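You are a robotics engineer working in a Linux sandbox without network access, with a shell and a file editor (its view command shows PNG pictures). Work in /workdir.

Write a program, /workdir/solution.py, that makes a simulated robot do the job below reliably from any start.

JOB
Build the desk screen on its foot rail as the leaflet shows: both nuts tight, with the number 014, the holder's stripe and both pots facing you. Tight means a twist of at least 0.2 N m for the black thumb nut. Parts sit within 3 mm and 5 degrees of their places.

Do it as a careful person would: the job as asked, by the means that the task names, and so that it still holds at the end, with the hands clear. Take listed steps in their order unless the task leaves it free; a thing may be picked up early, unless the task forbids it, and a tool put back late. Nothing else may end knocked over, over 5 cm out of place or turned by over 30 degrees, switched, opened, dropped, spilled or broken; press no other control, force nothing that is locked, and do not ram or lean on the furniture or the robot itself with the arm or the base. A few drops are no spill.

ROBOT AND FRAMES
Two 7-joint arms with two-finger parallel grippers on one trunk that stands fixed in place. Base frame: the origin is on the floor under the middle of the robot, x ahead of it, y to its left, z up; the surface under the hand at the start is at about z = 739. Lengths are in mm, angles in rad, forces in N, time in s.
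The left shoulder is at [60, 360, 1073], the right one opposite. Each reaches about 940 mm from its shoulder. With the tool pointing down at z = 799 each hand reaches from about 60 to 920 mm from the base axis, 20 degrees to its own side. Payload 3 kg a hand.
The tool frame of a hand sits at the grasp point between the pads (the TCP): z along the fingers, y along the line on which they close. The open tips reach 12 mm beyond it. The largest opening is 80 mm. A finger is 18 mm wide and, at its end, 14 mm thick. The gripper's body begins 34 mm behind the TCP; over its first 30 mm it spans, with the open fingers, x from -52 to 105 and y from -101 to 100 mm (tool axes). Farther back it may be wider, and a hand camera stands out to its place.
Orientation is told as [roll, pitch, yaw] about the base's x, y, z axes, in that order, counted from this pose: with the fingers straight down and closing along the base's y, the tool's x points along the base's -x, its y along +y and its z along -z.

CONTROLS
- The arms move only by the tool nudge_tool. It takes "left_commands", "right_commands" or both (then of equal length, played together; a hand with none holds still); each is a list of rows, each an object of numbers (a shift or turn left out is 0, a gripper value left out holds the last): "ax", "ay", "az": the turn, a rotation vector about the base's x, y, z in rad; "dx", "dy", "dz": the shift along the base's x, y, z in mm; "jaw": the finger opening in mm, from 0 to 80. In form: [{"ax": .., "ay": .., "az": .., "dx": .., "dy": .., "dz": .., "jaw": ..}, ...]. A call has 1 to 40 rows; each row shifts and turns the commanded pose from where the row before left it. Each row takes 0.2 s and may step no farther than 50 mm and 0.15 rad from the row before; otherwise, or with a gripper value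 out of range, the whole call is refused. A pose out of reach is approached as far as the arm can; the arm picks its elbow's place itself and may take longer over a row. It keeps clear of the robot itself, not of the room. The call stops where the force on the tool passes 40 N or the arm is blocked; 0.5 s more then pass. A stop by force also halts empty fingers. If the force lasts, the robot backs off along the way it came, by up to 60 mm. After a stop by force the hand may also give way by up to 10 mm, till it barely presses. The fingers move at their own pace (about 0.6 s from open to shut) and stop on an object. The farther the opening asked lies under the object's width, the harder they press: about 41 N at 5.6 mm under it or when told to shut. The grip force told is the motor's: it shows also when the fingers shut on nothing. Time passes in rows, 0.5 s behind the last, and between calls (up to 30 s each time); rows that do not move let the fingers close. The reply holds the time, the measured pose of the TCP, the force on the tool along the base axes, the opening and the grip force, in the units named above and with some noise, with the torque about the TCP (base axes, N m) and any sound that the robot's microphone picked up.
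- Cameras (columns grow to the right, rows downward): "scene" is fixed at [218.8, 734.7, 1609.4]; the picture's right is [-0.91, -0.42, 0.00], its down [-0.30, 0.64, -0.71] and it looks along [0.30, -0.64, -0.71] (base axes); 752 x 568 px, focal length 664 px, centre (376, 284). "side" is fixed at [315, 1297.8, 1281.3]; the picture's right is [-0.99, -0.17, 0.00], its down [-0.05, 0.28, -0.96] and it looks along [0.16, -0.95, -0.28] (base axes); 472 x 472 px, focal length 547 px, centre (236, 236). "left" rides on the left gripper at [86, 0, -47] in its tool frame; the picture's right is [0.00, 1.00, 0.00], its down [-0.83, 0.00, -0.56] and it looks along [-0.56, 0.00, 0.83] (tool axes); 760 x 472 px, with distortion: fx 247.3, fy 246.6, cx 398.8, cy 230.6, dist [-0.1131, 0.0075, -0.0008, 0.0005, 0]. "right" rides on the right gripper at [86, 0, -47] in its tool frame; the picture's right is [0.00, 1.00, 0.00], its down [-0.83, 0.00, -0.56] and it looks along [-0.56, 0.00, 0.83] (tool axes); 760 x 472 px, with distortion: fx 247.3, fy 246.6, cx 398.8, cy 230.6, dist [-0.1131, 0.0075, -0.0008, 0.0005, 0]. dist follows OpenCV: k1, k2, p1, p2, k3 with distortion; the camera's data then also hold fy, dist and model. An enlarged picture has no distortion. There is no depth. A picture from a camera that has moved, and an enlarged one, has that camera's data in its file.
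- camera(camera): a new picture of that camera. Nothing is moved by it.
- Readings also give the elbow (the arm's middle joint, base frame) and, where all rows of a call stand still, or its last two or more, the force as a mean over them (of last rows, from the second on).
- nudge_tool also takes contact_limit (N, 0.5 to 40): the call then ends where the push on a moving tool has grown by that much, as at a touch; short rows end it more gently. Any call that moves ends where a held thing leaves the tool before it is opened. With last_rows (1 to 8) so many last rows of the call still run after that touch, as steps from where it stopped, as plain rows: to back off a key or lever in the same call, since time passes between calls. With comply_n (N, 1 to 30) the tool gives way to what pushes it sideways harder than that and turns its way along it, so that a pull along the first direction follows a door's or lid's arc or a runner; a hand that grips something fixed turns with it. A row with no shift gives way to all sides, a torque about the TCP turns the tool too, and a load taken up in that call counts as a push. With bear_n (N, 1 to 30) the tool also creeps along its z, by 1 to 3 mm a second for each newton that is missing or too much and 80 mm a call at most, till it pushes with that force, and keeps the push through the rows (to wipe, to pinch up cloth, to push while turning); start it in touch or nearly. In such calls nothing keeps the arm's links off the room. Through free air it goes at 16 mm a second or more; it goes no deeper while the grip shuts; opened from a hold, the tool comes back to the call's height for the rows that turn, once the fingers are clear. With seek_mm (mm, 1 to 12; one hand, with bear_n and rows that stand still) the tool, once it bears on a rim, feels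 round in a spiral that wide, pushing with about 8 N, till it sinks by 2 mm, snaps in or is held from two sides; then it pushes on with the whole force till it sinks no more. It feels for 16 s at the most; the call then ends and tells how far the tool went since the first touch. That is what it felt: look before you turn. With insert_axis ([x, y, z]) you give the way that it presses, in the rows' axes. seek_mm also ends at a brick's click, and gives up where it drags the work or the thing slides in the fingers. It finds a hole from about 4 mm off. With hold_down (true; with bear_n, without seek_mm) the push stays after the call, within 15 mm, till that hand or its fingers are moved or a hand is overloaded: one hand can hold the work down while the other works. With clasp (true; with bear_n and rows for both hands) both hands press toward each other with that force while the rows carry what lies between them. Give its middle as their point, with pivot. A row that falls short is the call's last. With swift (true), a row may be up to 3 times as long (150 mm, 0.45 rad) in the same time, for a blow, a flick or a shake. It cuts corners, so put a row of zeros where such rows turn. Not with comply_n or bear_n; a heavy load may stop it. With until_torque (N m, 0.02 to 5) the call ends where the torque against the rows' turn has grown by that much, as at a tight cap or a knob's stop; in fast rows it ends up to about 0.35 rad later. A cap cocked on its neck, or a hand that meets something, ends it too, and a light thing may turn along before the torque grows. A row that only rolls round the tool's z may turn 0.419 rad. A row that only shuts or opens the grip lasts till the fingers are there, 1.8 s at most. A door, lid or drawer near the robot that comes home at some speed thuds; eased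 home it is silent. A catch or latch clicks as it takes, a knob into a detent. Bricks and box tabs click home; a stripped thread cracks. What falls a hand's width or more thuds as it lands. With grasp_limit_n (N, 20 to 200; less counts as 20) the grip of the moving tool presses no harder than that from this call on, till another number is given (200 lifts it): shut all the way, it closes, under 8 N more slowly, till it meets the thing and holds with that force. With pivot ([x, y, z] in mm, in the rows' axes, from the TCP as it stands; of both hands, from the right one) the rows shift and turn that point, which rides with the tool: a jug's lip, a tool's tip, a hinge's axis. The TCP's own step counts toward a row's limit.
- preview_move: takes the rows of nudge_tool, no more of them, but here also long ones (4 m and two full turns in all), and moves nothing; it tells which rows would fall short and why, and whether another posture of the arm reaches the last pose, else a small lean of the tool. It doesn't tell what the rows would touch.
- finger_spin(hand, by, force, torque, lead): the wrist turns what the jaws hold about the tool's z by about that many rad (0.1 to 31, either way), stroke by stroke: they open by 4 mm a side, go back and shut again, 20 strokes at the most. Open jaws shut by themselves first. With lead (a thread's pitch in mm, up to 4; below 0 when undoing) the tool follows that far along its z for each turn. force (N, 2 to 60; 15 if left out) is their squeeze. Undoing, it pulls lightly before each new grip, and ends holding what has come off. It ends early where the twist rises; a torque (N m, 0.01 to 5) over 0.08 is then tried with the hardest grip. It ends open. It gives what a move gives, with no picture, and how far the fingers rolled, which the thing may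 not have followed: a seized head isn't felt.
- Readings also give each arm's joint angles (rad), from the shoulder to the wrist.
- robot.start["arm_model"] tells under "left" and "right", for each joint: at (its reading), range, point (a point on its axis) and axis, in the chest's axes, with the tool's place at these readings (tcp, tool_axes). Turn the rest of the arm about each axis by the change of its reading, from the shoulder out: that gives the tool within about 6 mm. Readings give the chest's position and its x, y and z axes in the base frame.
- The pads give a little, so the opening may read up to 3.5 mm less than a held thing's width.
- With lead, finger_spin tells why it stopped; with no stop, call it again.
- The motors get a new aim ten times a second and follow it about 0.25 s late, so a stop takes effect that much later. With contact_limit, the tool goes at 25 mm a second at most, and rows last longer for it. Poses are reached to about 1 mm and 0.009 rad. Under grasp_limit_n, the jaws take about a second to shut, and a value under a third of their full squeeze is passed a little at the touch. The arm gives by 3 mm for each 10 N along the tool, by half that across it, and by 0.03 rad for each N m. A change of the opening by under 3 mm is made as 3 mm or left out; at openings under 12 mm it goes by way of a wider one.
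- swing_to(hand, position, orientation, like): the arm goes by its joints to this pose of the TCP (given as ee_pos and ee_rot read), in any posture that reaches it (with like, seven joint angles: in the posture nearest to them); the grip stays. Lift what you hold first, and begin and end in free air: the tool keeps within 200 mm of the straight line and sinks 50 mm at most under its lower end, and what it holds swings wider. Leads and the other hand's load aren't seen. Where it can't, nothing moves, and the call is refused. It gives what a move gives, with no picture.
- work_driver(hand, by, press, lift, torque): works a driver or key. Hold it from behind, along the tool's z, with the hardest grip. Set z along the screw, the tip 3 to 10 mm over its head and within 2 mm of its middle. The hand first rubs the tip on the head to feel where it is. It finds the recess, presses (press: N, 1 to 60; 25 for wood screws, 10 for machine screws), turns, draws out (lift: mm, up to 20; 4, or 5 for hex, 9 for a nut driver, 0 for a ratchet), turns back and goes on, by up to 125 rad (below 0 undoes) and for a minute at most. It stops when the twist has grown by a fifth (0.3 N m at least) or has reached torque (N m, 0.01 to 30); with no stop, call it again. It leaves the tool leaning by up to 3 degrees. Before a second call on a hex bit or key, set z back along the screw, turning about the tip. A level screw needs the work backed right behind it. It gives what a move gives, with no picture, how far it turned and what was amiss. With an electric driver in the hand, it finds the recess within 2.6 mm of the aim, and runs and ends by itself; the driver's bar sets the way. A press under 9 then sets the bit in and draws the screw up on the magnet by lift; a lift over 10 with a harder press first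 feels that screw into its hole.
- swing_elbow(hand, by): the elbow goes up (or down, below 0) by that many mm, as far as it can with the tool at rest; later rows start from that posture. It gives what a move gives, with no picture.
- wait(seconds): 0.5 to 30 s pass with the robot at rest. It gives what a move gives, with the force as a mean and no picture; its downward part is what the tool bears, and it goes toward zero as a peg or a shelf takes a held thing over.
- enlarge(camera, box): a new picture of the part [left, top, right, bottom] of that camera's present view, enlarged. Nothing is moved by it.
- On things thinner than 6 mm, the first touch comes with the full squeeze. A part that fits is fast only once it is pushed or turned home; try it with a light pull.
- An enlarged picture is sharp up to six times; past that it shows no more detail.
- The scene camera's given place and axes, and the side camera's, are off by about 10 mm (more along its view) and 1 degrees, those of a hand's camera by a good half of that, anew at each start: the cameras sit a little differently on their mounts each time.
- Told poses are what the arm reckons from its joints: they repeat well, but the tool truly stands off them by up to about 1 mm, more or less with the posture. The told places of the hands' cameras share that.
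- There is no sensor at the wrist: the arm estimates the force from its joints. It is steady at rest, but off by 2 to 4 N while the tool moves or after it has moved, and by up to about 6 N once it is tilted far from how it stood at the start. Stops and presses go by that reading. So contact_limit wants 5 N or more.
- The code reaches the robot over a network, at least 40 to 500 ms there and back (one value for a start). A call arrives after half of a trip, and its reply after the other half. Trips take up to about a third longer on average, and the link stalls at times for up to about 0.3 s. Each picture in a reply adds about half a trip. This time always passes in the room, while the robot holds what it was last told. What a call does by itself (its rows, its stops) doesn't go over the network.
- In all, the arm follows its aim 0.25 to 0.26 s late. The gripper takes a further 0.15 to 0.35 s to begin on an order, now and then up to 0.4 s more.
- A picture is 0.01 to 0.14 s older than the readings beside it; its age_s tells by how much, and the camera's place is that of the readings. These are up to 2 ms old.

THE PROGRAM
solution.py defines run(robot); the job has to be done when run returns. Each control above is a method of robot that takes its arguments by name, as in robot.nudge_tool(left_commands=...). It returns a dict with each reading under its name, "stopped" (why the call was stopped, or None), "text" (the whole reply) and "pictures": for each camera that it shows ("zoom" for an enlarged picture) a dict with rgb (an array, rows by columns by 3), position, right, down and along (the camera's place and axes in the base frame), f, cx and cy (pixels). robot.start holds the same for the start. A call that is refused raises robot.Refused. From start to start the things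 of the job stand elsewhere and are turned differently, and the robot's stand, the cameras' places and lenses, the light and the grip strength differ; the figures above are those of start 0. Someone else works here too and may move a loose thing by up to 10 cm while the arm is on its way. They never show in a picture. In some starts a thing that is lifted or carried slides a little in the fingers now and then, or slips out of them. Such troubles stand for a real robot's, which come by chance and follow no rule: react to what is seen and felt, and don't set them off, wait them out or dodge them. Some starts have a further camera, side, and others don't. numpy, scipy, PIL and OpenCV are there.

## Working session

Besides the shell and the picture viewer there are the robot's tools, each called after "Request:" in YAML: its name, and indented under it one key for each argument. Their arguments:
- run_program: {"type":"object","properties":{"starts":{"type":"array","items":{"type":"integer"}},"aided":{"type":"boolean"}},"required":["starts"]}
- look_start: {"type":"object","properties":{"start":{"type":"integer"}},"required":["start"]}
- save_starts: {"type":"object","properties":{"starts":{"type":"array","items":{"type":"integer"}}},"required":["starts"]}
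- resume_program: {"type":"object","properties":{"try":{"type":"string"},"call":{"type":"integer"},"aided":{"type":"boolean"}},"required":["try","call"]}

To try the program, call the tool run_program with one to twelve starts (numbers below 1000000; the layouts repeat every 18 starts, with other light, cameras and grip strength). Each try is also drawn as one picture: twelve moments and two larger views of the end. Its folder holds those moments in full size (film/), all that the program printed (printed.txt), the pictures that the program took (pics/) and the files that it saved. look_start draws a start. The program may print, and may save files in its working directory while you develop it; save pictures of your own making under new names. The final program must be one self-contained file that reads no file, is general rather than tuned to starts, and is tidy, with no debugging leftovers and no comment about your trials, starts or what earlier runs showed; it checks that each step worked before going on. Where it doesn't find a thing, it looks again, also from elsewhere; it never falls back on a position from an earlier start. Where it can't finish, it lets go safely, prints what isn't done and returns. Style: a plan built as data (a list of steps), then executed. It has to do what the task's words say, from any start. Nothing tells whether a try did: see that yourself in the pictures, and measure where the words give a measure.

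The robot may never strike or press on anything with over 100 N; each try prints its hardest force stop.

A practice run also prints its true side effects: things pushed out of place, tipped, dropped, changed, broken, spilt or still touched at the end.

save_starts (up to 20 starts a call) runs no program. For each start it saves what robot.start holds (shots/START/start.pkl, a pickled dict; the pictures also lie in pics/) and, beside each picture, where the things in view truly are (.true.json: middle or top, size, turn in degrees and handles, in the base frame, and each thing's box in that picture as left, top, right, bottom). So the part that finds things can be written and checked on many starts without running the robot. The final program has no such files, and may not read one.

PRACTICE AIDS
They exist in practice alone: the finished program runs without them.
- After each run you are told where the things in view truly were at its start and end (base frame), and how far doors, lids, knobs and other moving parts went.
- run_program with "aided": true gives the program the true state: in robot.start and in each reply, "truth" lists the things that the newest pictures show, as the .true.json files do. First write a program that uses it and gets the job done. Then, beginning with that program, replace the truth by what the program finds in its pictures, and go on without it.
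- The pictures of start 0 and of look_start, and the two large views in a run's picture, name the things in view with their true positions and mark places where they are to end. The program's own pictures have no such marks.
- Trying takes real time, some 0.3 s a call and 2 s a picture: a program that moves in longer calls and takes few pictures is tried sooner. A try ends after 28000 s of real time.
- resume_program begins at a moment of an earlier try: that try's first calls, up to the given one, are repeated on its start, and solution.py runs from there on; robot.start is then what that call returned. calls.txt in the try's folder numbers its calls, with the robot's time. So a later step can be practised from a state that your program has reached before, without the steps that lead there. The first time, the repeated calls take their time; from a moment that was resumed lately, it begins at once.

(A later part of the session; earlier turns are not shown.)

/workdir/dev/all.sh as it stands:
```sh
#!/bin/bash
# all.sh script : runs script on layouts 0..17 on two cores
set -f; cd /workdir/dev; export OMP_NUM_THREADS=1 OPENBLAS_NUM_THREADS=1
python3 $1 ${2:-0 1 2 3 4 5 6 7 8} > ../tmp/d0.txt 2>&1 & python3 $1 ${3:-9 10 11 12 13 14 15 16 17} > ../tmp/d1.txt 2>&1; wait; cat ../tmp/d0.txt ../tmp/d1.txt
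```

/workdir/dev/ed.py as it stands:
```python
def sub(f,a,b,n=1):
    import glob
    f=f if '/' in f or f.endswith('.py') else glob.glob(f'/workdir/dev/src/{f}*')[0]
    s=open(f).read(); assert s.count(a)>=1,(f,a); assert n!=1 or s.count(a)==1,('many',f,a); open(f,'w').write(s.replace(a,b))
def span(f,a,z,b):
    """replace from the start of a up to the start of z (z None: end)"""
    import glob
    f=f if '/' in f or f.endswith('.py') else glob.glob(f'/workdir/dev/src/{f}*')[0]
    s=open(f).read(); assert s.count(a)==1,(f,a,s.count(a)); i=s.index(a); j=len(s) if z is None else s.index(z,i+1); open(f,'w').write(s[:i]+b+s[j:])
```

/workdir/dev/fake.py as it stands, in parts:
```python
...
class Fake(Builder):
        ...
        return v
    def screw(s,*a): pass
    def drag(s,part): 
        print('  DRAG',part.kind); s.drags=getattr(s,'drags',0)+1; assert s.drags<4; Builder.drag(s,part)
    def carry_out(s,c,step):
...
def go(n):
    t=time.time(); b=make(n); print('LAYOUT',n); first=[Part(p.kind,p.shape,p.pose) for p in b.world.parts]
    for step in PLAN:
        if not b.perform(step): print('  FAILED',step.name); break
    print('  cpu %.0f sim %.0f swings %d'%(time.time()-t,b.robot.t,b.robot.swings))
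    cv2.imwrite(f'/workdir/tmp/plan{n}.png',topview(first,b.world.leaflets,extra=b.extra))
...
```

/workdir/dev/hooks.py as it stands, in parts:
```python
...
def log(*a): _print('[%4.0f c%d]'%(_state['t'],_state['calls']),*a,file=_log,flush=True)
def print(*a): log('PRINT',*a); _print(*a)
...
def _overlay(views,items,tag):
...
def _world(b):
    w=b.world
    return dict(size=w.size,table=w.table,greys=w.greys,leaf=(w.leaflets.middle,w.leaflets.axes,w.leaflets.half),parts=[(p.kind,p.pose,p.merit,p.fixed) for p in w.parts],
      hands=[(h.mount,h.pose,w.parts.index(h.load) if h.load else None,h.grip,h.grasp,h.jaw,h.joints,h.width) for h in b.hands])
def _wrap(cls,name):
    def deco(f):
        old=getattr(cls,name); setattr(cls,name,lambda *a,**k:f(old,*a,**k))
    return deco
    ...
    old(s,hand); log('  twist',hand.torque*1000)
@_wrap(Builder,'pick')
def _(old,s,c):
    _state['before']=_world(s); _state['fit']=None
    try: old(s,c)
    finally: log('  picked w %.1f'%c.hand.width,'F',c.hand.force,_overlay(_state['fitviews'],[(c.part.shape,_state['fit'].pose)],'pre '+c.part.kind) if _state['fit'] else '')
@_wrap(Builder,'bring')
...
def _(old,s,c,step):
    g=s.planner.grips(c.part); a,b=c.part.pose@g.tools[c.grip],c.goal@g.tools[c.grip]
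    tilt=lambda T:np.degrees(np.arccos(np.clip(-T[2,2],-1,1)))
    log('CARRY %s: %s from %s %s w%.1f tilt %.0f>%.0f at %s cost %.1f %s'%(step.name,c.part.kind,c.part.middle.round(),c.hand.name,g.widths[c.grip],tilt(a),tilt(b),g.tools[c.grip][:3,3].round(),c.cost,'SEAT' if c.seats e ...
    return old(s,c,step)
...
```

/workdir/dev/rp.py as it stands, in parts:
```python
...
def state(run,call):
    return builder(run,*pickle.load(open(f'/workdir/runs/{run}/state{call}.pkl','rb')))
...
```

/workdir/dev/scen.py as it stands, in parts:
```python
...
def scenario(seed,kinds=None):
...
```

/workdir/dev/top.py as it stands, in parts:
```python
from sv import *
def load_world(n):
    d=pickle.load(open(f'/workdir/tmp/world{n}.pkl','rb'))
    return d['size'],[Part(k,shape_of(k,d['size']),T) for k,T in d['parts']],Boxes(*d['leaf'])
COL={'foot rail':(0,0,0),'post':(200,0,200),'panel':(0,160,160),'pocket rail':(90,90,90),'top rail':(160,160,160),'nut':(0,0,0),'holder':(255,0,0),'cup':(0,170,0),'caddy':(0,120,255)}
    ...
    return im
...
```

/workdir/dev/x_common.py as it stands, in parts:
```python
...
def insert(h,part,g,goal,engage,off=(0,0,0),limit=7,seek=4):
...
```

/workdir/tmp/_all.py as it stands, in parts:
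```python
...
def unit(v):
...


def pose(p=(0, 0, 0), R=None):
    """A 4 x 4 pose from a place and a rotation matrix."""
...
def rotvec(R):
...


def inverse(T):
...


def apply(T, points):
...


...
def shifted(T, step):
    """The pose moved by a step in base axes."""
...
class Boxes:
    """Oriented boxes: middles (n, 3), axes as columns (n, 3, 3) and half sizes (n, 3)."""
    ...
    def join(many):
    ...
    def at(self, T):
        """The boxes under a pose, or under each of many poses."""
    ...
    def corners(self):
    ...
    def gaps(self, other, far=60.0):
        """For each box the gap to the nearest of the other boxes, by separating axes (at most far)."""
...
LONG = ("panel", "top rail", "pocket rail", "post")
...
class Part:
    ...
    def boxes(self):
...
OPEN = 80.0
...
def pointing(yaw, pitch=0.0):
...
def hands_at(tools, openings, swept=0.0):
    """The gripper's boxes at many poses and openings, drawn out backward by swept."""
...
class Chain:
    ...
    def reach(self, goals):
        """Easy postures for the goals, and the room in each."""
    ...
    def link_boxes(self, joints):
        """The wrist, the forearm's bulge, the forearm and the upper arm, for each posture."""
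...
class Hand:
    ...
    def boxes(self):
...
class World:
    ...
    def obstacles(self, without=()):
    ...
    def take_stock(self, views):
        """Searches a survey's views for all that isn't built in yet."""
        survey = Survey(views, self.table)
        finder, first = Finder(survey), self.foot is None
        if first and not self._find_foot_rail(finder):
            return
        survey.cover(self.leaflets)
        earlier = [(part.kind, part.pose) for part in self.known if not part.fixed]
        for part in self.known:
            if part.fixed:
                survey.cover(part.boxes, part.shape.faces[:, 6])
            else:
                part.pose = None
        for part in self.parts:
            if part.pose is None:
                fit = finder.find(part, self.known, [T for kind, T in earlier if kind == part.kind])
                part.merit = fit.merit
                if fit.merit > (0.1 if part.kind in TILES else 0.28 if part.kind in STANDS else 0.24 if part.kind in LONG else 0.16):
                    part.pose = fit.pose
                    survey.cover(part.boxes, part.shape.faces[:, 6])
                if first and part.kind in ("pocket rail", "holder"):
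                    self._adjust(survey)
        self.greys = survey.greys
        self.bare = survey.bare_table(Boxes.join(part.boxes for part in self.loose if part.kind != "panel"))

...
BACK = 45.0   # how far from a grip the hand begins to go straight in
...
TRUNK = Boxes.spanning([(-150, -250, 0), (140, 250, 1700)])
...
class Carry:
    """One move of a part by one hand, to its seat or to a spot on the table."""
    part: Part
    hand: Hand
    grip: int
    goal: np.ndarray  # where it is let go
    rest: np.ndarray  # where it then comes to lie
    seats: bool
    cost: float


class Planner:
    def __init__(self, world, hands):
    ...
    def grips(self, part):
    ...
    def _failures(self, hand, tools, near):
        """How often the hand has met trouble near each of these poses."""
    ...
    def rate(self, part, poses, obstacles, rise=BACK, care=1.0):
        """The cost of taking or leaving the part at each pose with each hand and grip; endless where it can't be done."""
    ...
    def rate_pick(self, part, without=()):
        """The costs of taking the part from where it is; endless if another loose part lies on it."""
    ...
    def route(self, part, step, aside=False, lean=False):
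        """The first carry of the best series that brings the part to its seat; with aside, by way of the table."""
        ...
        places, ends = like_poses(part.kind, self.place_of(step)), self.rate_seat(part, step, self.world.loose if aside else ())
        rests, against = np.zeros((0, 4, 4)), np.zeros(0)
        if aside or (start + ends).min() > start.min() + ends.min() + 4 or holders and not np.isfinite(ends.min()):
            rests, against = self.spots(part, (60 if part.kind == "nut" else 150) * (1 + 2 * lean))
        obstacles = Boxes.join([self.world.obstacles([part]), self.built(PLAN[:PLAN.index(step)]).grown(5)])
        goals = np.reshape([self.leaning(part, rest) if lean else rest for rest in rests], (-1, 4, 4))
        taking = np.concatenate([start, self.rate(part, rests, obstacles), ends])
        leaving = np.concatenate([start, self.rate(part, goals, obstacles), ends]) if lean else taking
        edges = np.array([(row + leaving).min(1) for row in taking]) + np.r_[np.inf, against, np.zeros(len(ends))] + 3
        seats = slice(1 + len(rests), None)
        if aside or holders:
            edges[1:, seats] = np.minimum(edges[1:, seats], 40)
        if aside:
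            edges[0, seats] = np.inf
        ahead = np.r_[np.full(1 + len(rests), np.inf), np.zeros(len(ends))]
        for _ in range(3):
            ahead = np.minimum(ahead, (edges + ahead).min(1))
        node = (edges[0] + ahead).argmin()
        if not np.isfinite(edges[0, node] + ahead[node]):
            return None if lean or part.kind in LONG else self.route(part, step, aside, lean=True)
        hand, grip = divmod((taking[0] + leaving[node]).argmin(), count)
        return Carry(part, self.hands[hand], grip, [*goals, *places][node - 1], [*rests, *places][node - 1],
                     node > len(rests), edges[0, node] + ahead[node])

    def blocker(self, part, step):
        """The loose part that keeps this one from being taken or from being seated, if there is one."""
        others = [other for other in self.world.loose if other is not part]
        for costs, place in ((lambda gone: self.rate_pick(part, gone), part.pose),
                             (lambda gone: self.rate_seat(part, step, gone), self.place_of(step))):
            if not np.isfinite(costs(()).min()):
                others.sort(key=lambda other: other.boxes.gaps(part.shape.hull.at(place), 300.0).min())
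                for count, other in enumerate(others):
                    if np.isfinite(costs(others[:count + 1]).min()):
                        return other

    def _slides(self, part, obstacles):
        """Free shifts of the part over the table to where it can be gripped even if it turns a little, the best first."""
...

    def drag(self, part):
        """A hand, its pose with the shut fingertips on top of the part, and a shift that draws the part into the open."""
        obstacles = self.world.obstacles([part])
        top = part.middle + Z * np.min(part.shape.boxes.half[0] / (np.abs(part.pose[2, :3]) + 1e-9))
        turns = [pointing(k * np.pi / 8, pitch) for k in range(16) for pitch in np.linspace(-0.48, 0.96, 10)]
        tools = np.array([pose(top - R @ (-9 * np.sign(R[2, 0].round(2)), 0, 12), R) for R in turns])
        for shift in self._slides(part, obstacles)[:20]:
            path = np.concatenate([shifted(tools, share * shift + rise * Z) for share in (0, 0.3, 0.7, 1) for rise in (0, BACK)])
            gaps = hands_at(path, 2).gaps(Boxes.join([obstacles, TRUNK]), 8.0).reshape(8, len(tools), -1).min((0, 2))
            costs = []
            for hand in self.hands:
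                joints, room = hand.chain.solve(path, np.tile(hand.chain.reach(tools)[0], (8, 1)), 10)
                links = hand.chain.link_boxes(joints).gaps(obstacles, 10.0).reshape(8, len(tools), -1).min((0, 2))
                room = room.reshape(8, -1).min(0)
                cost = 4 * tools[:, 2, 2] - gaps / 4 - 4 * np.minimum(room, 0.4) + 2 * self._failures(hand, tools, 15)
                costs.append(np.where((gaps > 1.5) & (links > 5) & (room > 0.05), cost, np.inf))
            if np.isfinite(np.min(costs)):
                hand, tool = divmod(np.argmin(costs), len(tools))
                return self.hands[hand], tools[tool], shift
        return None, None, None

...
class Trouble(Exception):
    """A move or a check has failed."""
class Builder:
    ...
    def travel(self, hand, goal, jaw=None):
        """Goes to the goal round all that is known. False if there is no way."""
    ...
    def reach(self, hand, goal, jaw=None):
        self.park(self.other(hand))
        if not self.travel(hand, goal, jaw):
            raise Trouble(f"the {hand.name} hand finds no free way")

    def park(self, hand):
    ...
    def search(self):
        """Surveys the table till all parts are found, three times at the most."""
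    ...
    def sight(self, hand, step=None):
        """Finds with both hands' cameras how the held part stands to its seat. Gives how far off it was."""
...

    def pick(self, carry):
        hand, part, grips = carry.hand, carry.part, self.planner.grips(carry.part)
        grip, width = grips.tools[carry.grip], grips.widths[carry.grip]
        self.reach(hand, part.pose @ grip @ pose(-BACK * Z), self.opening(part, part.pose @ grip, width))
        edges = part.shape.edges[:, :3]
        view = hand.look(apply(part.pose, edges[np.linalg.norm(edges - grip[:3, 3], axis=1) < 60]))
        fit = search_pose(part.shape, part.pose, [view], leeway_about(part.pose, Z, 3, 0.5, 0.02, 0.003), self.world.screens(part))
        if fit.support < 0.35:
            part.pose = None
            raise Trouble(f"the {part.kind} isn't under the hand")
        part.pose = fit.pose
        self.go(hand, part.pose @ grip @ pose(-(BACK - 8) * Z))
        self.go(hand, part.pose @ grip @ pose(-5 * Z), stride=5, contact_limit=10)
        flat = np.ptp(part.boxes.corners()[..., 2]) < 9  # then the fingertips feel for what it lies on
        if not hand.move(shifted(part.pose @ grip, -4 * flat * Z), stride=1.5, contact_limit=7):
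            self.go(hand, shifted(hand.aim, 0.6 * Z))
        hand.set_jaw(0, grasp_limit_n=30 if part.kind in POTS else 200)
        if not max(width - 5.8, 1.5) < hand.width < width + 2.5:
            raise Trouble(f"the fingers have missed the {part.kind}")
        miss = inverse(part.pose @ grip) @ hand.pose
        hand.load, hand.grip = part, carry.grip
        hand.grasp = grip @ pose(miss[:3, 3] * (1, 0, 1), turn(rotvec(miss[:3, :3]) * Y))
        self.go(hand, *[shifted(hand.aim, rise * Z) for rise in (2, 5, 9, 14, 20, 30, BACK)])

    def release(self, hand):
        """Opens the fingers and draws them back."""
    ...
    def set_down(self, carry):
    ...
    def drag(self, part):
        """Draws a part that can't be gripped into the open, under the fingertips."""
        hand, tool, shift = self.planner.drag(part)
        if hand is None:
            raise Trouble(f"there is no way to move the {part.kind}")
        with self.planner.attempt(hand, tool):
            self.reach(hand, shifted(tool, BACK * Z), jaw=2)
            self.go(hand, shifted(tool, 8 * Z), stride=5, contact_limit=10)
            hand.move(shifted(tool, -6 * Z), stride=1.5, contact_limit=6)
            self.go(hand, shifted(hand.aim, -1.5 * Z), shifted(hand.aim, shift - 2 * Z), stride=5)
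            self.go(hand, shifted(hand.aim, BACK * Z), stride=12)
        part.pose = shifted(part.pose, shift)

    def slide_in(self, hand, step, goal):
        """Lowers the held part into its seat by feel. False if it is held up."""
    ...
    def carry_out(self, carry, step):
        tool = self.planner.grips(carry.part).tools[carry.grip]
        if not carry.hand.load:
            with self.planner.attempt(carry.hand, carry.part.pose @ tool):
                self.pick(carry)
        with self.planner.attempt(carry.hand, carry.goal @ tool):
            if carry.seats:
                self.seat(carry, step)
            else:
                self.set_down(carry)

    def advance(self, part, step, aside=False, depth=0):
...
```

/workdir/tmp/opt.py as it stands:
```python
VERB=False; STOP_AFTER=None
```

```bash
cd /workdir; grep -h "DRAG\|MOVE right post\|study" runs/030_start52/log.txt | sed 's/  */ /g' | cut -c1-170 | sed -n 2,9p; grep -h "DRAG\|MOVE tile 4\|study tile 4\|slipped" runs/030_start50/log.txt | sed 's/  */ /g'| cut -c1-170 | head -8; dev/lg 030_start37 "pocket rail has slipped" 8 "bring\|swing\|search\|MOVE\|touch" 150
```

```text
[ 139 c79] MOVE right post real 321 cpu 47
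[ 152 c89] study nut merit 0.64 [ -0.5 -1. 0. -0. 0. -132.6] low 0.0 err(1.3 0.9 -0.0|0 0) o005
[ 202 c115] MOVE right post real 380 cpu 57
[ 223 c129] study post merit 0.04 [-0. -0.1 0.3 2.5 -0. -0. ] low -0.0 ERR(-63.7 -63.7 -0.6|0 0) o007
[ 260 c156] MOVE right post real 465 cpu 84
[ 298 c166] study post merit 0.57 [-0. 0.1 -0.2 -0.5 -0. 0. ] low 0.0 err(0.6 -0.2 -0.6|0 0) o009
[ 298 c166] DRAG post [ 971. -279. 754.]
[ 338 c193] MOVE right post real 565 cpu 118
[1566 c774] MOVE tile 4 real 1608 cpu 154
[1587 c783] study tile 4 merit 0.83 [ 0.7 0.4 1.3 1.8 3.2 -1.2] low 5.3 err(0.0 0.6 1.1|0 0) o063
[1620 c801] PRINT tile 4: the tile 4 has slipped out of the fingers
[1658 c830] MOVE tile 4 real 1673 cpu 167
[1680 c838] study tile 4 merit 0.61 [ 0.7 -0. 0.4 0. -2.3 -0. ] low 0.0 err(-0.0 0.7 -0.7|0 -0) o066
[1680 c838] DRAG tile 4 [516. 186. 737.]
[1719 c863] MOVE tile 4 real 1732 cpu 187
[1741 c871] study tile 4 merit 0.63 [ 0.7 -1. -0. -9.4 0.2 -6.6] low 0.6 err(-0.4 0.8 0.3|-0 1) o068
[473 c260] PRINT pocket rail: the pocket rail has slipped out of the fingers
[515 c289] survey o018 size 1.013 table 742.0 [True, True] tol:41[491 58] pol:44[546 19] nut:59[360 -254] nut:58[484 -225] cup:39[351 -421] cay:35[526
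[550 c298] study pocket rail merit 0.46 [0.2 -1.3 0. -0. 0. -1.1] low 0.0 err(-1.5 -1.0 -0.8|0 0) o019
[550 c298] CARRY pocket rail: pocket rail from [545. 19. 757.] left w12.2 tilt 0>0 at [0. 0. 22.] cost 5.4 SEAT
[568 c307] picked w 12.2 F [-0.9 -1.1 -1.7] o020
[589 c322] sight off 2.7 err(0.8 0.2 -0.3|-1 1) shifts [-0.3 -0.7 0.2] [-0.1 -0.5 -0.4] [-0.3 -1. 0.5] o021
[602 c331] hangs_back 2.8 o022
[610 c333] slide_in True [0.6 0.1 2.4 -0. -4. -0.2]
```

```bash
cd /workdir/dev; cat > ../tmp/t.py <<'E'
import sys; sys.path.insert(0,'/workdir/dev')
from rp import *
for run,call,kind in (('030_start52',156,'post'),('030_start50',830,'tile 4')):
    b=state(run,call); p=b.planner; w=b.world; part=[q for q in w.loose if q.kind==kind][0]
    print(run,part.pose.round(2),'local',apply(inverse(w.foot.pose),part.middle))
    r=p.rate_pick(part); print('pick',np.isfinite(r).sum(),r.min(),'free',np.isfinite(p.rate(part,part.pose,w.obstacles()[:1])).sum(),'with leaflets',np.isfinite(p.rate(part,part.pose,w.obstacles(w.known))).sum())
    ob=w.obstacles([part]); print('gap',[(q.kind,part.boxes.gaps(q.boxes,300.).min().round()) for q in w.known if q is not part and part.boxes.gaps(q.boxes,300.).min()<100],'leaf',part.boxes.gaps(w.leaflets,300.).min())
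    print(w.leaflets.corners().round()[:,::1])
    sl=p._slides(part,ob); print(len(sl),np.round(sl[:8]))
E
python3 ../tmp/t.py; python3 -c "
from PIL import Image
import glob
a=Image.open(sorted(glob.glob('/workdir/runs/030_start52/film/*'))[-1]); print(sorted(glob.glob('/workdir/runs/030_start52/film/*'))[-3:],a.size)
f=Image.open('/workdir/runs/030_start52/film.png'); print(f.size)"
```

```text
030_start52 [[  -0.     -0.68    0.73  896.26]
 [   0.     -0.73   -0.68 -209.14]
 [   1.     -0.      0.    754.37]
 [   0.      0.      0.      1.  ]] local [449.9  177.22  14.77]
pick 0 inf free 0 with leaflets 0
gap [('post board', np.float64(72.0))] leaf 300.0
[[[ 624.  718.  740.]
  [ 786.  765. 1030.]
  [ 651.  725.  724.]
  [ 812.  773. 1014.]
  [ 757.  267.  740.]
  [ 918.  314. 1030.]
  [ 783.  274.  724.]
  [ 945.  322. 1014.]]]
66 [[-87. -50.   0.]
 [-71. -71.   0.]
 [-50. -87.   0.]
 [-52. -30.   0.]
 [-60.   0.   0.]
 [-58.  16.   0.]
 [-42. -42.   0.]
 [-58. -16.   0.]]
030_start50 [[ -0.18   0.     0.98 489.67]
 [ -0.98  -0.    -0.18 191.04]
 [  0.    -1.     0.   737.34]
 [  0.     0.     0.     1.  ]] local [-111.46  -51.93    3.  ]
pick 0 inf free 57 with leaflets 57
gap [('foot rail', np.float64(3.0)), ('panel', np.float64(14.0)), ('post', np.float64(70.0))] leaf 203.18099927460486
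[[[ 628.  697.  736.]
  [ 790.  738. 1026.]
  [ 655.  704.  720.]
  [ 817.  745. 1010.]
  [ 745.  242.  736.]
  [ 907.  283. 1026.]
  [ 772.  248.  720.]
  [ 933.  290. 1010.]]]
35 [[ -87.  -50.    0.]
 [ -71.  -71.    0.]
 [-100.    0.    0.]
 [ -97.   26.    0.]
 [ -50.  -87.    0.]
 [ -87.   50.    0.]
 [ -58.  -16.    0.]
 [ -52.  -30.    0.]]
['/workdir/runs/030_start52/film/09_558s.png', '/workdir/runs/030_start52/film/10_719s.png', '/workdir/runs/030_start52/film/11_856s.png'] (640, 400)
(1280, 1000)
```

```bash
cd /workdir/dev; cat > ../tmp/t.py <<'E'
import sys; sys.path.insert(0,'/workdir/dev')
from rp import *
np.set_printoptions(precision=2,suppress=True,linewidth=200)
b=state('030_start52',156); p=b.planner; w=b.world; part=[q for q in w.loose if q.kind=='post'][0]
g=p.grips(part); tools=part.pose@g.tools; k=np.nonzero((tools[:,2,2]<-.3)&(abs(tools[:,2,1])<.75)&(g.tools[:,2,3]<70))[0]
gaps=hands_at(tools[k],g.widths[k]+8,BACK).gaps(w.obstacles()[:1],25.).reshape(len(k),-1)
q,room=b.hands[1].chain.reach(tools[k])
for i in range(len(k)):
    if gaps[i].min()>0: print(g.tools[k[i]][:3,3].round(),tools[k[i]][:3,2],'x',tools[k[i]][2,0].round(2),gaps[i].min().round(),q[i],room[i].round(2))
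b=state('030_start50',830); p=b.planner; w=b.world; part=[q for q in w.loose if q.kind=='tile 4'][0]
obstacles=w.obstacles([part]); top = part.middle + Z * np.min(part.shape.boxes.half[0] / (np.abs(part.pose[2, :3]) + 1e-9)); print(top,w.table)
turns = [pointing(k * np.pi / 8, pitch) for k in range(16) for pitch in np.linspace(-0.48, 0.96, 10)]
tools = np.array([pose(top - R @ (-9 * np.sign(R[2, 0].round(2)), 0, 12), R) for R in turns])
for shift in p._slides(part,obstacles)[:20:4]:
    path = np.concatenate([shifted(tools, share * shift + rise * Z) for share in (0, 0.3, 0.7, 1) for rise in (0, BACK)])
    gaps = hands_at(path, 2).gaps(Boxes.join([obstacles, TRUNK]), 8.0).reshape(8, len(tools), -1).min((0, 2))
    print(shift,np.nonzero(gaps>1.5)[0])
print(p.drag(part))
E
python3 ../tmp/t.py;  dev/lg 030_start50 "c838" 6 "bring\|swing\|search\|MOVE\|touch" 150
```

```text
[ 3.  0. 55.] [ 0. -0. -1.] x -0.0 6.0 [ 0.13 -0.1   0.    2.    0.    1.2  -0.8 ] -1.0
[ 3.  0. 55.] [ 0. -0. -1.] x 0.0 6.0 [ 0.13 -0.1   0.    2.    0.    1.2  -0.8 ] -1.0
[ 3.  0. 54.] [ 0.28 -0.26 -0.92] x -0.38 4.0 [ 0.2 -0.1  0.   2.   0.   1.2 -0.8] -1.0
[ 3.  0. 54.] [ 0.28 -0.26 -0.92] x 0.38 4.0 [ 0.2 -0.1  0.   2.   0.   1.2 -0.8] -1.0
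[ 3.  0. 14.] [ 0. -0. -1.] x -0.0 6.0 [ 0.17 -0.1   0.    2.    0.    1.2  -0.8 ] -1.0
[ 3.  0. 14.] [ 0. -0. -1.] x 0.0 6.0 [ 0.17 -0.1   0.    2.    0.    1.2  -0.8 ] -1.0
[ 3.  0. 13.] [ 0.28 -0.26 -0.92] x -0.38 4.0 [ 0.24 -0.1   0.    2.    0.    1.2  -0.8 ] -1.0
[ 3.  0. 13.] [ 0.28 -0.26 -0.92] x 0.38 4.0 [ 0.24 -0.1   0.    2.    0.    1.2  -0.8 ] -1.0
[ 4.  0. 12.] [ 0.52 -0.48 -0.71] x 0.71 4.0 [ 0.34  1.57 -0.29  0.48 -0.57  0.82 -1.66] -0.07
[515.69 186.4  740.34] 734.3362342549783
[-86.6 -50.    0. ] []
[-50.  -86.6   0. ] []
[-60.   0.   0.] []
[-25.88 -96.59   0.  ] []
[-25.98 -15.     0.  ] []
(None, None, None)bash: dev/lg: No such file or directory
```

```bash
cd /workdir/dev; cat > ../tmp/e.py <<'E'
import sys; sys.path.insert(0,'/workdir/dev')
from ed import *
sub('60','''    """One move of a part by one hand, to its seat or to a spot on the table."""''','''    """One move of a part by one hand: to its seat, to a spot on the table or into the other hand."""''')
sub('60','''    cost: float

''','''    cost: float
    next_grip: int = None  # the grip by which the other hand takes it over

''')
sub('60','''        edges = np.array([(row + leaving).min(1) for row in taking]) + np.r_[np.inf, against, np.zeros(len(ends))] + 3
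''','''        tolls = np.r_[np.inf, against, np.zeros(len(ends))] + 3
        edges = np.array([(row + leaving).min(1) for row in taking]) + tolls
''')
sub('60','''            return None if lean or part.kind in LONG else self.route(part, step, aside, lean=True)
''','''            if not lean and part.kind not in LONG:
                return self.route(part, step, aside, lean=True)
            return None if aside else self.handover(part, start[0], (leaving + (tolls + ahead)[:, None]).min(0))
''')
sub('60','''    def blocker(self''','''    def handover(self, part, before, after):
        """A carry into the other hand, given what each hand and grip costs before and after that."""
        grips, pairs = self.grips(part), []
        for first, second in itertools.product(np.argsort(before)[:40], np.argsort(after)[:40]):
            (giver, a), (taker, b) = divmod(first, len(grips.tools)), divmod(second, len(grips.tools))
            if giver != taker and np.isfinite(before[first] + after[second]):
                one, other = (hands_at(grips.tools[[k]], grips.widths[k] + 12, BACK) for k in (a, b))
                gap = one.gaps(other, 60.0).min()
                pairs += [(before[first] + after[second] + 20 * np.exp(-gap / 15), giver, a, b)] * int(gap > 3)
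        for cost, giver, a, b in sorted(pairs)[:12]:
            goal = self._meeting(part, grips.tools[[b, a] if giver else [a, b]])
            if goal is not None:
                return Carry(part, self.hands[giver], a, goal, None, False, cost, b)

    def _meeting(self, part, grasps):
        """A pose for the part in free air where the left and the right hand can hold it together like that, or None."""
        turns = Rotation.random(20000, self.random).as_matrix()
        easy = [unit((0.3, -0.8 * hand.side, -1)) for hand in self.hands]
        strain = sum(np.arccos(np.clip(turns @ grasp[:3, 2] @ way, -1, 1)) ** 2 for grasp, way in zip(grasps, easy))
        places = self.random.uniform((340, -250, 180), (600, 250, 450), (300, 3)) + self.world.table * Z
        order, obstacles = np.argsort(strain)[:len(places)], Boxes.join([self.world.obstacles([part]), TRUNK])
        poses = np.array([pose(place, R) @ pose(-part.shape.middle) for place, R in zip(places, turns[order])])
        costs, postures = strain[order] + places[:, 2] / 400, []
        for hand, grasp in zip(self.hands, grasps):
            joints, room = hand.chain.reach(poses @ grasp)
            costs += np.where(room > 0.2, 2 * self._failures(hand, poses @ grasp, 80) - 3 * np.minimum(room, 0.6), np.inf)
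            postures.append(joints)
        for k in np.argsort(costs)[:np.isfinite(costs).sum()]:
            links = [hand.chain.link_boxes(joints[[k]]) for hand, joints in zip(self.hands, postures)]
            left, right = (Boxes.join([arm, hands_at(poses[[k]] @ grasp, OPEN, BACK)]) for arm, grasp in zip(links, grasps))
            everything = Boxes.join([left, right, part.shape.boxes.at(poses[k])])
            if min(a.gaps(b, 50.0).min() for a, b in ((links[0], right), (links[1], left), (everything, obstacles))) > 40:
                return poses[k]

    def blocker(self''')
span('60','    def drag(self','            gaps = hands_at(path, 2)','''    def drag(self, part):
        """A hand, its pose with the shut fingertips on top of the part, and a shift that draws the part into the open."""
        obstacles, half, axes = self.world.obstacles([part]), part.shape.boxes.half[0], part.pose[:3, :3]
        top = part.middle + Z * np.min(half / (np.abs(axes[2]) + 1e-9))
        yaws = rotvec(self.world.foot.pose[:3, :3])[2] + np.arange(16) * np.pi / 8
        turns = [pointing(yaw, pitch) for yaw in yaws for pitch in np.linspace(-0.52, 1.04, 13)]
        for lead, shift in itertools.product((0, 1), self._slides(part, obstacles)[:20]):
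            spot = top + lead * axes @ (np.sign(shift @ axes) * np.maximum(half - 11, 0) * (np.abs(axes[2]) < 0.5))
            tools = np.array([pose(spot - R @ (-9 * np.sign(R[2, 0].round(2)), 0, 12), R) for R in turns])
            path = np.concatenate([shifted(tools, share * shift + rise * Z) for share in (0, 0.3, 0.7, 1) for rise in (0, BACK)])
''')
sub('70','''        self.park(self.other(hand))
        if not self.travel(hand, goal, jaw):''','''        if not self.other(hand).load:
            self.park(self.other(hand))
        if not self.travel(hand, goal, jaw):''')
span('70','    def pick(self','        self.reach(hand, part.pose @ grip','''    def take(self, hand, part, number):
        """Shuts the hand on the part, by the grip of that number."""
        grips = self.planner.grips(part)
        grip, width = grips.tools[number], grips.widths[number]
''')
sub('70','''            part.pose = None
            raise Trouble(f"the {part.kind} isn't under the hand")''','''            raise Trouble(f"the {part.kind} isn't under the hand")''')
sub('70','hand.load, hand.grip = part, carry.grip','hand.load, hand.grip = part, number')
sub('70','''        self.go(hand, *[shifted(hand.aim, rise * Z) for rise in (2, 5, 9, 14, 20, 30, BACK)])
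''','''
    def pick(self, carry):
        self.take(carry.hand, carry.part, carry.grip)
        self.go(carry.hand, *[shifted(carry.hand.aim, rise * Z) for rise in (2, 5, 9, 14, 20, 30, BACK)])
''')
sub('70','''    def drag(self, part):''','''    def hand_over(self, carry):
        self.reach(carry.hand, carry.goal @ carry.hand.grasp)
        self.sight(carry.hand)
        self.take(self.other(carry.hand), carry.part, carry.next_grip)
        self.release(carry.hand)

    def drag(self, part):''')
sub('70','''        part.pose = shifted(part.pose, shift)
''','''        part.pose = shifted(part.pose, shift)
        self.search()
''')
sub('70','''            else:
                self.set_down(carry)''','''            elif carry.next_grip is None:
                self.set_down(carry)
            else:
                self.hand_over(carry)''')
E
python3 ../tmp/e.py; grep -n "c.rest" hooks.py fake.py | cut -c1-420; cat scen.py | cut -c1-240; sed -n 61,100p fake.py | cut -c1-200
```

```text
"""random fallen parts in the fake"""
from fake import *
import io, contextlib, dbgway
def scenario(seed,kinds=None):
    rng=np.random.default_rng(seed); n=int(rng.integers(18)); b=make(n); w=b.world
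    steps=[s for s in PLAN if s.kind in (kinds or (*TILES,*TILES,'holder','cup','caddy','post','nut'))]; step=steps[rng.integers(len(steps))]
    for s in PLAN[:PLAN.index(step)]:
        p=next(p for p in w.loose if p.kind==s.kind); p.pose,p.fixed=b.planner.place_of(s),True
    built=b.planner.built(PLAN[:PLAN.index(step)])
    part=next(p for p in w.loose if p.kind==step.kind); a=part.middle
    for p in w.loose:
        if p is not part and len(built) and p.boxes.gaps(built).min()<30: p.pose=None
    ups=(Y,-Y) if part.kind in TILES else (X,Y,-Y) if part.kind=='post' else [u for u in RESTS[part.kind] if not tippy(part.shape,resting(part.shape,u,0,(0,0),0))]
    while True:
        at=a+(rng.uniform(0,1)**2 if seed<100 else rng.uniform(0,1.2))*(b.planner.place_of(step)[:3,3]-a)+rng.normal(size=3)*(45 if seed<100 else 70)
        part.pose=resting(part.shape,ups[rng.integers(len(ups))],rng.uniform(0,7),at,w.table)
        if part.boxes.gaps(w.obstacles([part])[1:]).min()>0.5 and apply(inverse(w.foot.pose),at)[1]<0: break
    return b,n,step,part
if __name__=='__main__':
    for seed in range(int(sys.argv[1]),int(sys.argv[2])):
        t=time.time(); b,n,step,part=scenario(seed,[k.replace('_',' ') for k in sys.argv[3:]]); w=b.world
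        d='%d L%d %s at %s rel %s up %s gap %.0f'%(seed,n,part.kind,part.middle[:2].round(),apply(inverse(w.foot.pose),part.middle)[:2].round(),part.pose[2,:3].round(1),part.boxes.gaps(w.obstacles([part])[1:]).min())
        o=io.StringIO()
        ok=False
        with contextlib.redirect_stdout(o),suppress(AssertionError): ok=b.perform(step)
        L=o.getvalue().split('\n'); tr=[l.split(': ')[1] for l in L if l.startswith(step.name+':')]
        print('ok  ' if ok else 'FAIL',d,'| hops',len(b.extra),'drags',sum('DRAG' in l for l in L),'troubles',len(tr),set(tr) or '','%.0fs'%(time.time()-t),*[l for l in L if 'NOWAY' in l][-1:]*bool(tr),flush=True)
        if c.cost>(8 if c.seats else 13) or VERBOSE: print('  %-11s %-11s %s w%.0f tilt %.0f>%.0f at %s cost %.1f %s'%(step.name,c.part.kind,c.hand.name[0],g.widths[c.grip],tilt(a),tilt(b),g.tools[c.g
        if not c.seats: s.extra.append((c.part.shape.boxes.at(c.goal),(0,0,255)))
        Builder.carry_out(s,c,step)
VERBOSE=False
import lib
class V: 
    def __init__(s,h): s.camera=h.pose@h.mount; s.eye=s.camera[:3,3]; s.screens=Boxes(); s.tool=h.pose
    def shift(s,step): pass
Hand.look=lambda s,*a:V(s)
lib.search_pose=lambda shape,T,*a:Fit(T,1,1000)
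lib.fit_pose=lambda shape,T,*a:Fit(T,1,1000)
def make(n):
    r=Robot(n); b=r.b=Fake(r); b.robot=r; w=b.world; w.size,w.table,w.parts,w.leaflets=true_world(n); w.foot=w.parts[0]; b.extra=[]
    f=f'/workdir/tmp/bare{n}.npy'
    if not os.path.exists(f):
        S=Survey(survey(n),w.table); S.cover(w.leaflets)
        for p in w.parts: S.cover(p.boxes,p.shape.faces[:,6])
        np.save(f,S.bare_table(Boxes.join(p.boxes for p in w.loose if p.kind!='panel')))
    w.bare=np.load(f); b.survey(); return b
def go(n):
    t=time.time(); b=make(n); print('LAYOUT',n); first=[Part(p.kind,p.shape,p.pose) for p in b.world.parts]
    for step in PLAN:
        if not b.perform(step): print('  FAILED',step.name); break
    print('  cpu %.0f sim %.0f swings %d'%(time.time()-t,b.robot.t,b.robot.swings))
    cv2.imwrite(f'/workdir/tmp/plan{n}.png',topview(first,b.world.leaflets,extra=b.extra))
if __name__=='__main__':
    VERBOSE=len(sys.argv)==2
    for n in map(int,sys.argv[1:]): go(n)
```

```bash
cd /workdir/dev; grep -o "'SEAT' if c.seats.*" hooks.py fake.py; cat > ../tmp/e.py <<'E'
import sys; sys.path.insert(0,'/workdir/dev')
from ed import *
for f in ('hooks.py','fake.py'): sub(f,"'SEAT' if c.seats else","'SEAT' if c.seats else 'HANDOVER at %s to %s'%(apply(c.goal,c.part.shape.middle).round(),g.tools[c.next_grip][:3,3].round()) if c.next_grip is not None else")
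sub('fake.py','    def screw(s,*a): pass\n','''    def screw(s,*a): pass
    def take(s,hand,part,n): s.robot.width=s.planner.grips(part).widths[n]; Builder.take(s,hand,part,n)
''')
sub('scen.py',"(X,Y,-Y) if part.kind=='post' else","(X,Y,-Y) if part.kind=='post' else (Y,-Y,Y,-Y,-Z) if part.kind=='pocket rail' else (Y,) if part.kind=='top rail' else")
sub('hooks.py','''@_wrap(Builder,'pick')
def _(old,s,c):
    _state['before']=_world(s); _state['fit']=None
    try: old(s,c)
    finally: log('  picked w %.1f'%c.hand.width,'F',c.hand.force,_overlay(_state['fitviews'],[(c.part.shape,_state['fit'].pose)],'pre '+c.part.kind) if _state['fit'] else '')''','''@_wrap(Builder,'take')
def _(old,s,hand,part,n):
    _state['before']=_world(s); _state['fit']=None
    try: old(s,hand,part,n)
    finally: log('  took w %.1f'%hand.width,'F',hand.force,_overlay(_state['fitviews'],[(part.shape,_state['fit'].pose)],'pre '+part.kind) if _state['fit'] else '')''')
E
python3 ../tmp/e.py;  ./build.sh hooks.py ../tmp/opt.py; cat > ../tmp/t.py <<'E'
import sys; sys.path.insert(0,'/workdir/dev')
from rp import *
import time
for run,call,kind in (('030_start52',156,'post'),('030_start50',830,'tile 4')):
    b=state(run,call); p=b.planner; w=b.world; part=[q for q in w.loose if q.kind==kind][0]; t=time.time()
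    h,T,s=p.drag(part); print(h and (h.name,T[:3,3].round(),T[:3,2].round(2),s.round()),time.time()-t)
E
python3 ../tmp/t.py; time ./all.sh scen.py "0 12 pocket_rail" "20 32 top_rail nut" | cut -c1-260
```

```text
hooks.py:'SEAT' if c.seats else 'to %s up %s'%(c.goal[:2,3].round(),c.goal[2,:3].round())))
fake.py:'SEAT' if c.seats else 'to %s up %s'%(c.goal[:2,3].round(),c.goal[2,:3].round())),flush=True)
2583 /workdir/solution.py
('right', array([ 906., -216.,  784.]), array([ 0.48,  0.13, -0.87]), array([-87., -50.,   0.])) 5.568222522735596
('right', array([504., 181., 754.]), array([ 0.25,  0.06, -0.97]), array([-87., -50.,   0.])) 9.169824838638306
FAIL 0 L15 pocket rail at [483. 188.] rel [-106. -110.] up [ 0. -1.  0.] gap 15 | hops 0 drags 4 troubles 0  24s
FAIL 1 L8 pocket rail at [640.  -1.] rel [ 68. -46.] up [ 0. -1.  0.] gap 8 | hops 0 drags 4 troubles 0  22s
FAIL 2 L15 pocket rail at [491. 167.] rel [ -84. -103.] up [0. 1. 0.] gap 19 | hops 0 drags 4 troubles 0  20s
FAIL 3 L14 pocket rail at [509.  45.] rel [ 23. -90.] up [ 0. -1.  0.] gap 29 | hops 1 drags 4 troubles 0  22s
FAIL 4 L13 pocket rail at [518.  38.] rel [ 86. -48.] up [ 0. -1.  0.] gap 3 | hops 0 drags 4 troubles 0  21s
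FAIL 5 L12 pocket rail at [560.  94.] rel [ -66. -104.] up [ 0. -1.  0.] gap 39 | hops 1 drags 4 troubles 0  25s
FAIL 6 L8 pocket rail at [629.  24.] rel [ 44. -59.] up [ 0.  0. -1.] gap 14 | hops 0 drags 4 troubles 0  19s
FAIL 7 L17 pocket rail at [538. -55.] rel [  52. -106.] up [ 0.  0. -1.] gap 21 | hops 0 drags 4 troubles 0  22s
FAIL 8 L12 pocket rail at [569.  -1.] rel [ 29. -94.] up [ 0.  0. -1.] gap 21 | hops 0 drags 4 troubles 0  22s
FAIL 9 L7 pocket rail at [483. 109.] rel [-99. -78.] up [ 0. -1.  0.] gap 36 | hops 0 drags 4 troubles 0  22s
FAIL 10 L13 pocket rail at [453. 106.] rel [  11. -104.] up [0. 1. 0.] gap 1 | hops 0 drags 4 troubles 0  22s
FAIL 11 L2 pocket rail at [587.  -1.] rel [ 33. -37.] up [0. 1. 0.] gap 2 | hops 0 drags 4 troubles 0  18s
FAIL 20 L16 top rail at [610.  76.] rel [ 14. -77.] up [0. 1. 0.] gap 9 | hops 0 drags 4 troubles 0  26s
FAIL 21 L5 nut at [458. -56.] rel [ 193. -142.] up [ 0.  0. -1.] gap 60 | hops 0 drags 4 troubles 0  85s
ok   22 L13 nut at [ 454. -286.] rel [ 401. -147.] up [0. 0. 1.] gap 59 | hops 0 drags 0 troubles 0  5s
ok   23 L0 nut at [ 424. -623.] rel [528. -34.] up [0. 0. 1.] gap 60 | hops 0 drags 0 troubles 0  5s
FAIL 24 L6 top rail at [379. -58.] rel [  74. -171.] up [0. 1. 0.] gap 37 | hops 1 drags 4 troubles 0  32s
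FAIL 25 L9 top rail at [467. 238.] rel [ -83. -146.] up [0. 1. 0.] gap 41 | hops 0 drags 4 troubles 0  23s
FAIL 26 L15 nut at [ 463. -244.] rel [ 323. -167.] up [ 0.  0. -1.] gap 42 | hops 0 drags 4 troubles 0  76s
ok   27 L0 nut at [ 493. -427.] rel [321.  -7.] up [0. 1. 0.] gap 4 | hops 2 drags 1 troubles 0  35s
ok   28 L11 nut at [ 656. -278.] rel [241. -22.] up [0. 1. 0.] gap 2 | hops 2 drags 1 troubles 0  32s
FAIL 29 L16 top rail at [547.  57.] rel [  16. -143.] up [0. 1. 0.] gap 58 | hops 0 drags 4 troubles 0  22s
FAIL 30 L1 top rail at [478.  39.] rel [  -8. -183.] up [0. 1. 0.] gap 41 | hops 0 drags 4 troubles 0  25s
ok   31 L9 nut at [ 681. -312.] rel [498. -40.] up [0. 1. 0.] gap 60 | hops 1 drags 0 troubles 0  27s
real	6m32.930s
user	10m44.667s
sys	0m3.298s
```

```bash
cd /workdir/dev; cat > ../tmp/t.py <<'E'
import sys; sys.path.insert(0,'/workdir/dev')
from scen import *
np.set_printoptions(precision=2,suppress=True,linewidth=200)
def _meeting(self,part,grasps):
        turns = Rotation.random(20000, self.random).as_matrix()
        easy = [unit((0.3, -0.8 * hand.side, -1)) for hand in self.hands]
        strain = sum(np.arccos(np.clip(turns @ grasp[:3, 2] @ way, -1, 1)) ** 2 for grasp, way in zip(grasps, easy))
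        places = self.random.uniform((340, -250, 180), (600, 250, 450), (300, 3)) + self.world.table * Z
        order, obstacles = np.argsort(strain)[:len(places)], Boxes.join([self.world.obstacles([part]), TRUNK])
        poses = np.array([pose(place, R) @ pose(-part.shape.middle) for place, R in zip(places, turns[order])])
        costs, postures = strain[order] + places[:, 2] / 400, []
        for hand, grasp in zip(self.hands, grasps):
            joints, room = hand.chain.reach(poses @ grasp)
            costs += np.where(room > 0.2, 2 * self._failures(hand, poses @ grasp, 80) - 3 * np.minimum(room, 0.6), np.inf)
            postures.append(joints); print((room>.2).sum(),end=' ')
        out=[]
        for k in np.argsort(costs)[:np.isfinite(costs).sum()][:4]:
            links = [hand.chain.link_boxes(joints[[k]]) for hand, joints in zip(self.hands, postures)]
            left, right = (Boxes.join([arm, hands_at(poses[[k]] @ grasp, OPEN, BACK)]) for arm, grasp in zip(links, grasps))
            everything = Boxes.join([left, right, part.shape.boxes.at(poses[k])])
            out.append([round(a.gaps(b, 50.0).min()) for a, b in ((links[0], right), (links[1], left), (everything, obstacles))])
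        print(grasps[:,:3,3].round().tolist(),grasps[:,:3,2].round(1).tolist(),out)
Planner._meeting=_meeting
old=Planner.handover
def h(s,p,a,b): print('handover',np.isfinite(a).sum(),np.isfinite(b).sum(),np.isnan(b).sum()); return old(s,p,a,b)
Planner.handover=h
for seed,k in ((0,['pocket rail']),(21,['top rail','nut'])):
    b,n,step,part=scenario(seed,k); b.planner.route(part,step)
E
python3 ../tmp/t.py
```

```text
handover 38 60 0
271 172 [[36.0, 0.0, 23.0], [-157.0, -11.0, 16.0]] [[-0.0, 0.0, -1.0], [0.4, 0.9, 0.0]] [[33, 50, -45], [42, 50, -47], [42, 50, -73], [45, 50, -49]]
281 225 [[-157.0, -11.0, 16.0], [36.0, 0.0, 23.0]] [[0.4, 0.9, 0.0], [-0.0, 0.0, -1.0]] [[50, 41, -44], [50, 50, -18], [50, 50, -53], [50, 50, -20]]
255 164 [[1.0, 0.0, 22.0], [-157.0, -11.0, 16.0]] [[-0.4, 0.0, -0.9], [0.4, 0.9, 0.0]] [[50, 50, -49], [50, 50, -47], [50, 50, -64], [50, 50, -53]]
266 133 [[36.0, 0.0, 23.0], [-157.0, -11.0, 16.0]] [[-0.0, 0.0, -1.0], [0.4, 0.9, 0.0]] [[32, 50, -95], [45, 50, -69], [9, 50, -77], [46, 50, -63]]
268 153 [[71.0, 0.0, 23.0], [-156.0, -8.0, 16.0]] [[-0.0, 0.0, -1.0], [0.0, 1.0, 0.0]] [[48, 50, -112], [43, 44, -58], [50, 50, -14], [50, 50, -58]]
278 204 [[-156.0, -8.0, 16.0], [71.0, 0.0, 23.0]] [[0.0, 1.0, 0.0], [-0.0, 0.0, -1.0]] [[36, 36, -42], [50, 50, -81], [21, 21, -91], [50, 50, -97]]
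270 152 [[37.0, 0.0, 22.0], [-156.0, -8.0, 16.0]] [[-0.4, 0.0, -0.9], [0.0, 1.0, 0.0]] [[50, 50, -74], [50, 50, -69], [50, 50, -58], [50, 50, -51]]
251 95 [[1.0, 0.0, 22.0], [-157.0, -11.0, 16.0]] [[-0.4, 0.0, -0.9], [0.4, 0.9, 0.0]] [[50, 50, -94], [50, 50, -90], [50, 50, -58], [50, 50, -69]]
281 164 [[71.0, 0.0, 23.0], [-157.0, -11.0, 16.0]] [[-0.0, 0.0, -1.0], [0.4, 0.9, 0.0]] [[50, 50, -81], [50, 50, -4], [50, 50, -96], [50, 50, -68]]
286 251 [[-157.0, -11.0, 16.0], [0.0, 0.0, 23.0]] [[0.4, 0.9, 0.0], [-0.0, 0.0, -1.0]] [[50, 50, -65], [50, 50, -70], [50, 50, -13], [50, 50, -13]]
277 174 [[37.0, 0.0, 22.0], [-157.0, -11.0, 16.0]] [[-0.4, 0.0, -0.9], [0.4, 0.9, 0.0]] [[50, 50, -90], [50, 50, -52], [50, 50, -65], [50, 50, -13]]
284 149 [[-156.0, -8.0, 16.0], [37.0, 0.0, 22.0]] [[0.0, 1.0, 0.0], [-0.4, 0.0, -0.9]] [[42, 50, -62], [50, 50, -97], [50, 50, -50], [40, 50, -96]]
handover 12 277 0
215 205 [[-0.0, -0.0, 16.0], [0.0, 0.0, 2.0]] [[0.0, 0.0, -1.0], [0.0, 0.0, 1.0]] [[50, 50, -44], [50, 50, -71], [50, 50, -17], [50, 50, -21]]
209 204 [[-0.0, -0.0, 16.0], [0.0, 0.0, 2.0]] [[0.0, 0.0, -1.0], [0.0, 0.0, 1.0]] [[50, 50, -35], [50, 50, -86], [50, 50, -37], [50, 50, -57]]
209 201 [[0.0, 0.0, 2.0], [-0.0, -0.0, 16.0]] [[0.0, 0.0, 1.0], [0.0, 0.0, -1.0]] [[50, 50, -94], [50, 50, -82], [50, 50, -32], [50, 50, -61]]
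206 215 [[0.0, 0.0, 2.0], [-0.0, -0.0, 16.0]] [[0.0, 0.0, 1.0], [0.0, 0.0, -1.0]] [[50, 50, -88], [50, 50, -52], [50, 50, -43], [50, 50, -92]]
219 215 [[-0.0, 0.0, 16.0], [0.0, 0.0, 2.0]] [[0.0, -0.0, -1.0], [0.0, 0.0, 1.0]] [[50, 50, -45], [50, 50, -57], [50, 50, -78], [50, 50, -48]]
207 213 [[-0.0, 0.0, 16.0], [0.0, 0.0, 2.0]] [[0.0, -0.0, -1.0], [0.0, 0.0, 1.0]] [[50, 50, -87], [50, 50, -86], [50, 50, -71], [50, 50, -91]]
211 204 [[0.0, 0.0, 2.0], [-0.0, 0.0, 16.0]] [[0.0, 0.0, 1.0], [0.0, -0.0, -1.0]] [[50, 50, -57], [50, 50, -60], [50, 50, -35], [50, 50, -66]]
225 208 [[0.0, 0.0, 2.0], [-0.0, 0.0, 16.0]] [[0.0, 0.0, 1.0], [0.0, -0.0, -1.0]] [[50, 50, -54], [50, 50, -79], [50, 50, -72], [50, 50, -81]]
204 224 [[-0.0, -0.0, 16.0], [0.0, 0.0, 2.0]] [[0.0, 0.0, -1.0], [0.0, 0.0, 1.0]] [[50, 50, -42], [50, 50, -59], [50, 50, -88], [50, 50, -34]]
215 212 [[-0.0, -0.0, 16.0], [0.0, 0.0, 2.0]] [[0.0, 0.0, -1.0], [0.0, 0.0, 1.0]] [[50, 50, -37], [50, 50, -64], [50, 50, -53], [50, 50, -69]]
216 200 [[0.0, 0.0, 2.0], [-0.0, -0.0, 16.0]] [[0.0, 0.0, 1.0], [0.0, 0.0, -1.0]] [[50, 50, -50], [50, 50, -77], [50, 50, -29], [50, 50, -87]]
227 219 [[0.0, 0.0, 2.0], [-0.0, -0.0, 16.0]] [[0.0, 0.0, 1.0], [0.0, 0.0, -1.0]] [[50, 50, -62], [50, 50, -78], [50, 50, -30], [50, 50, -87]]
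```

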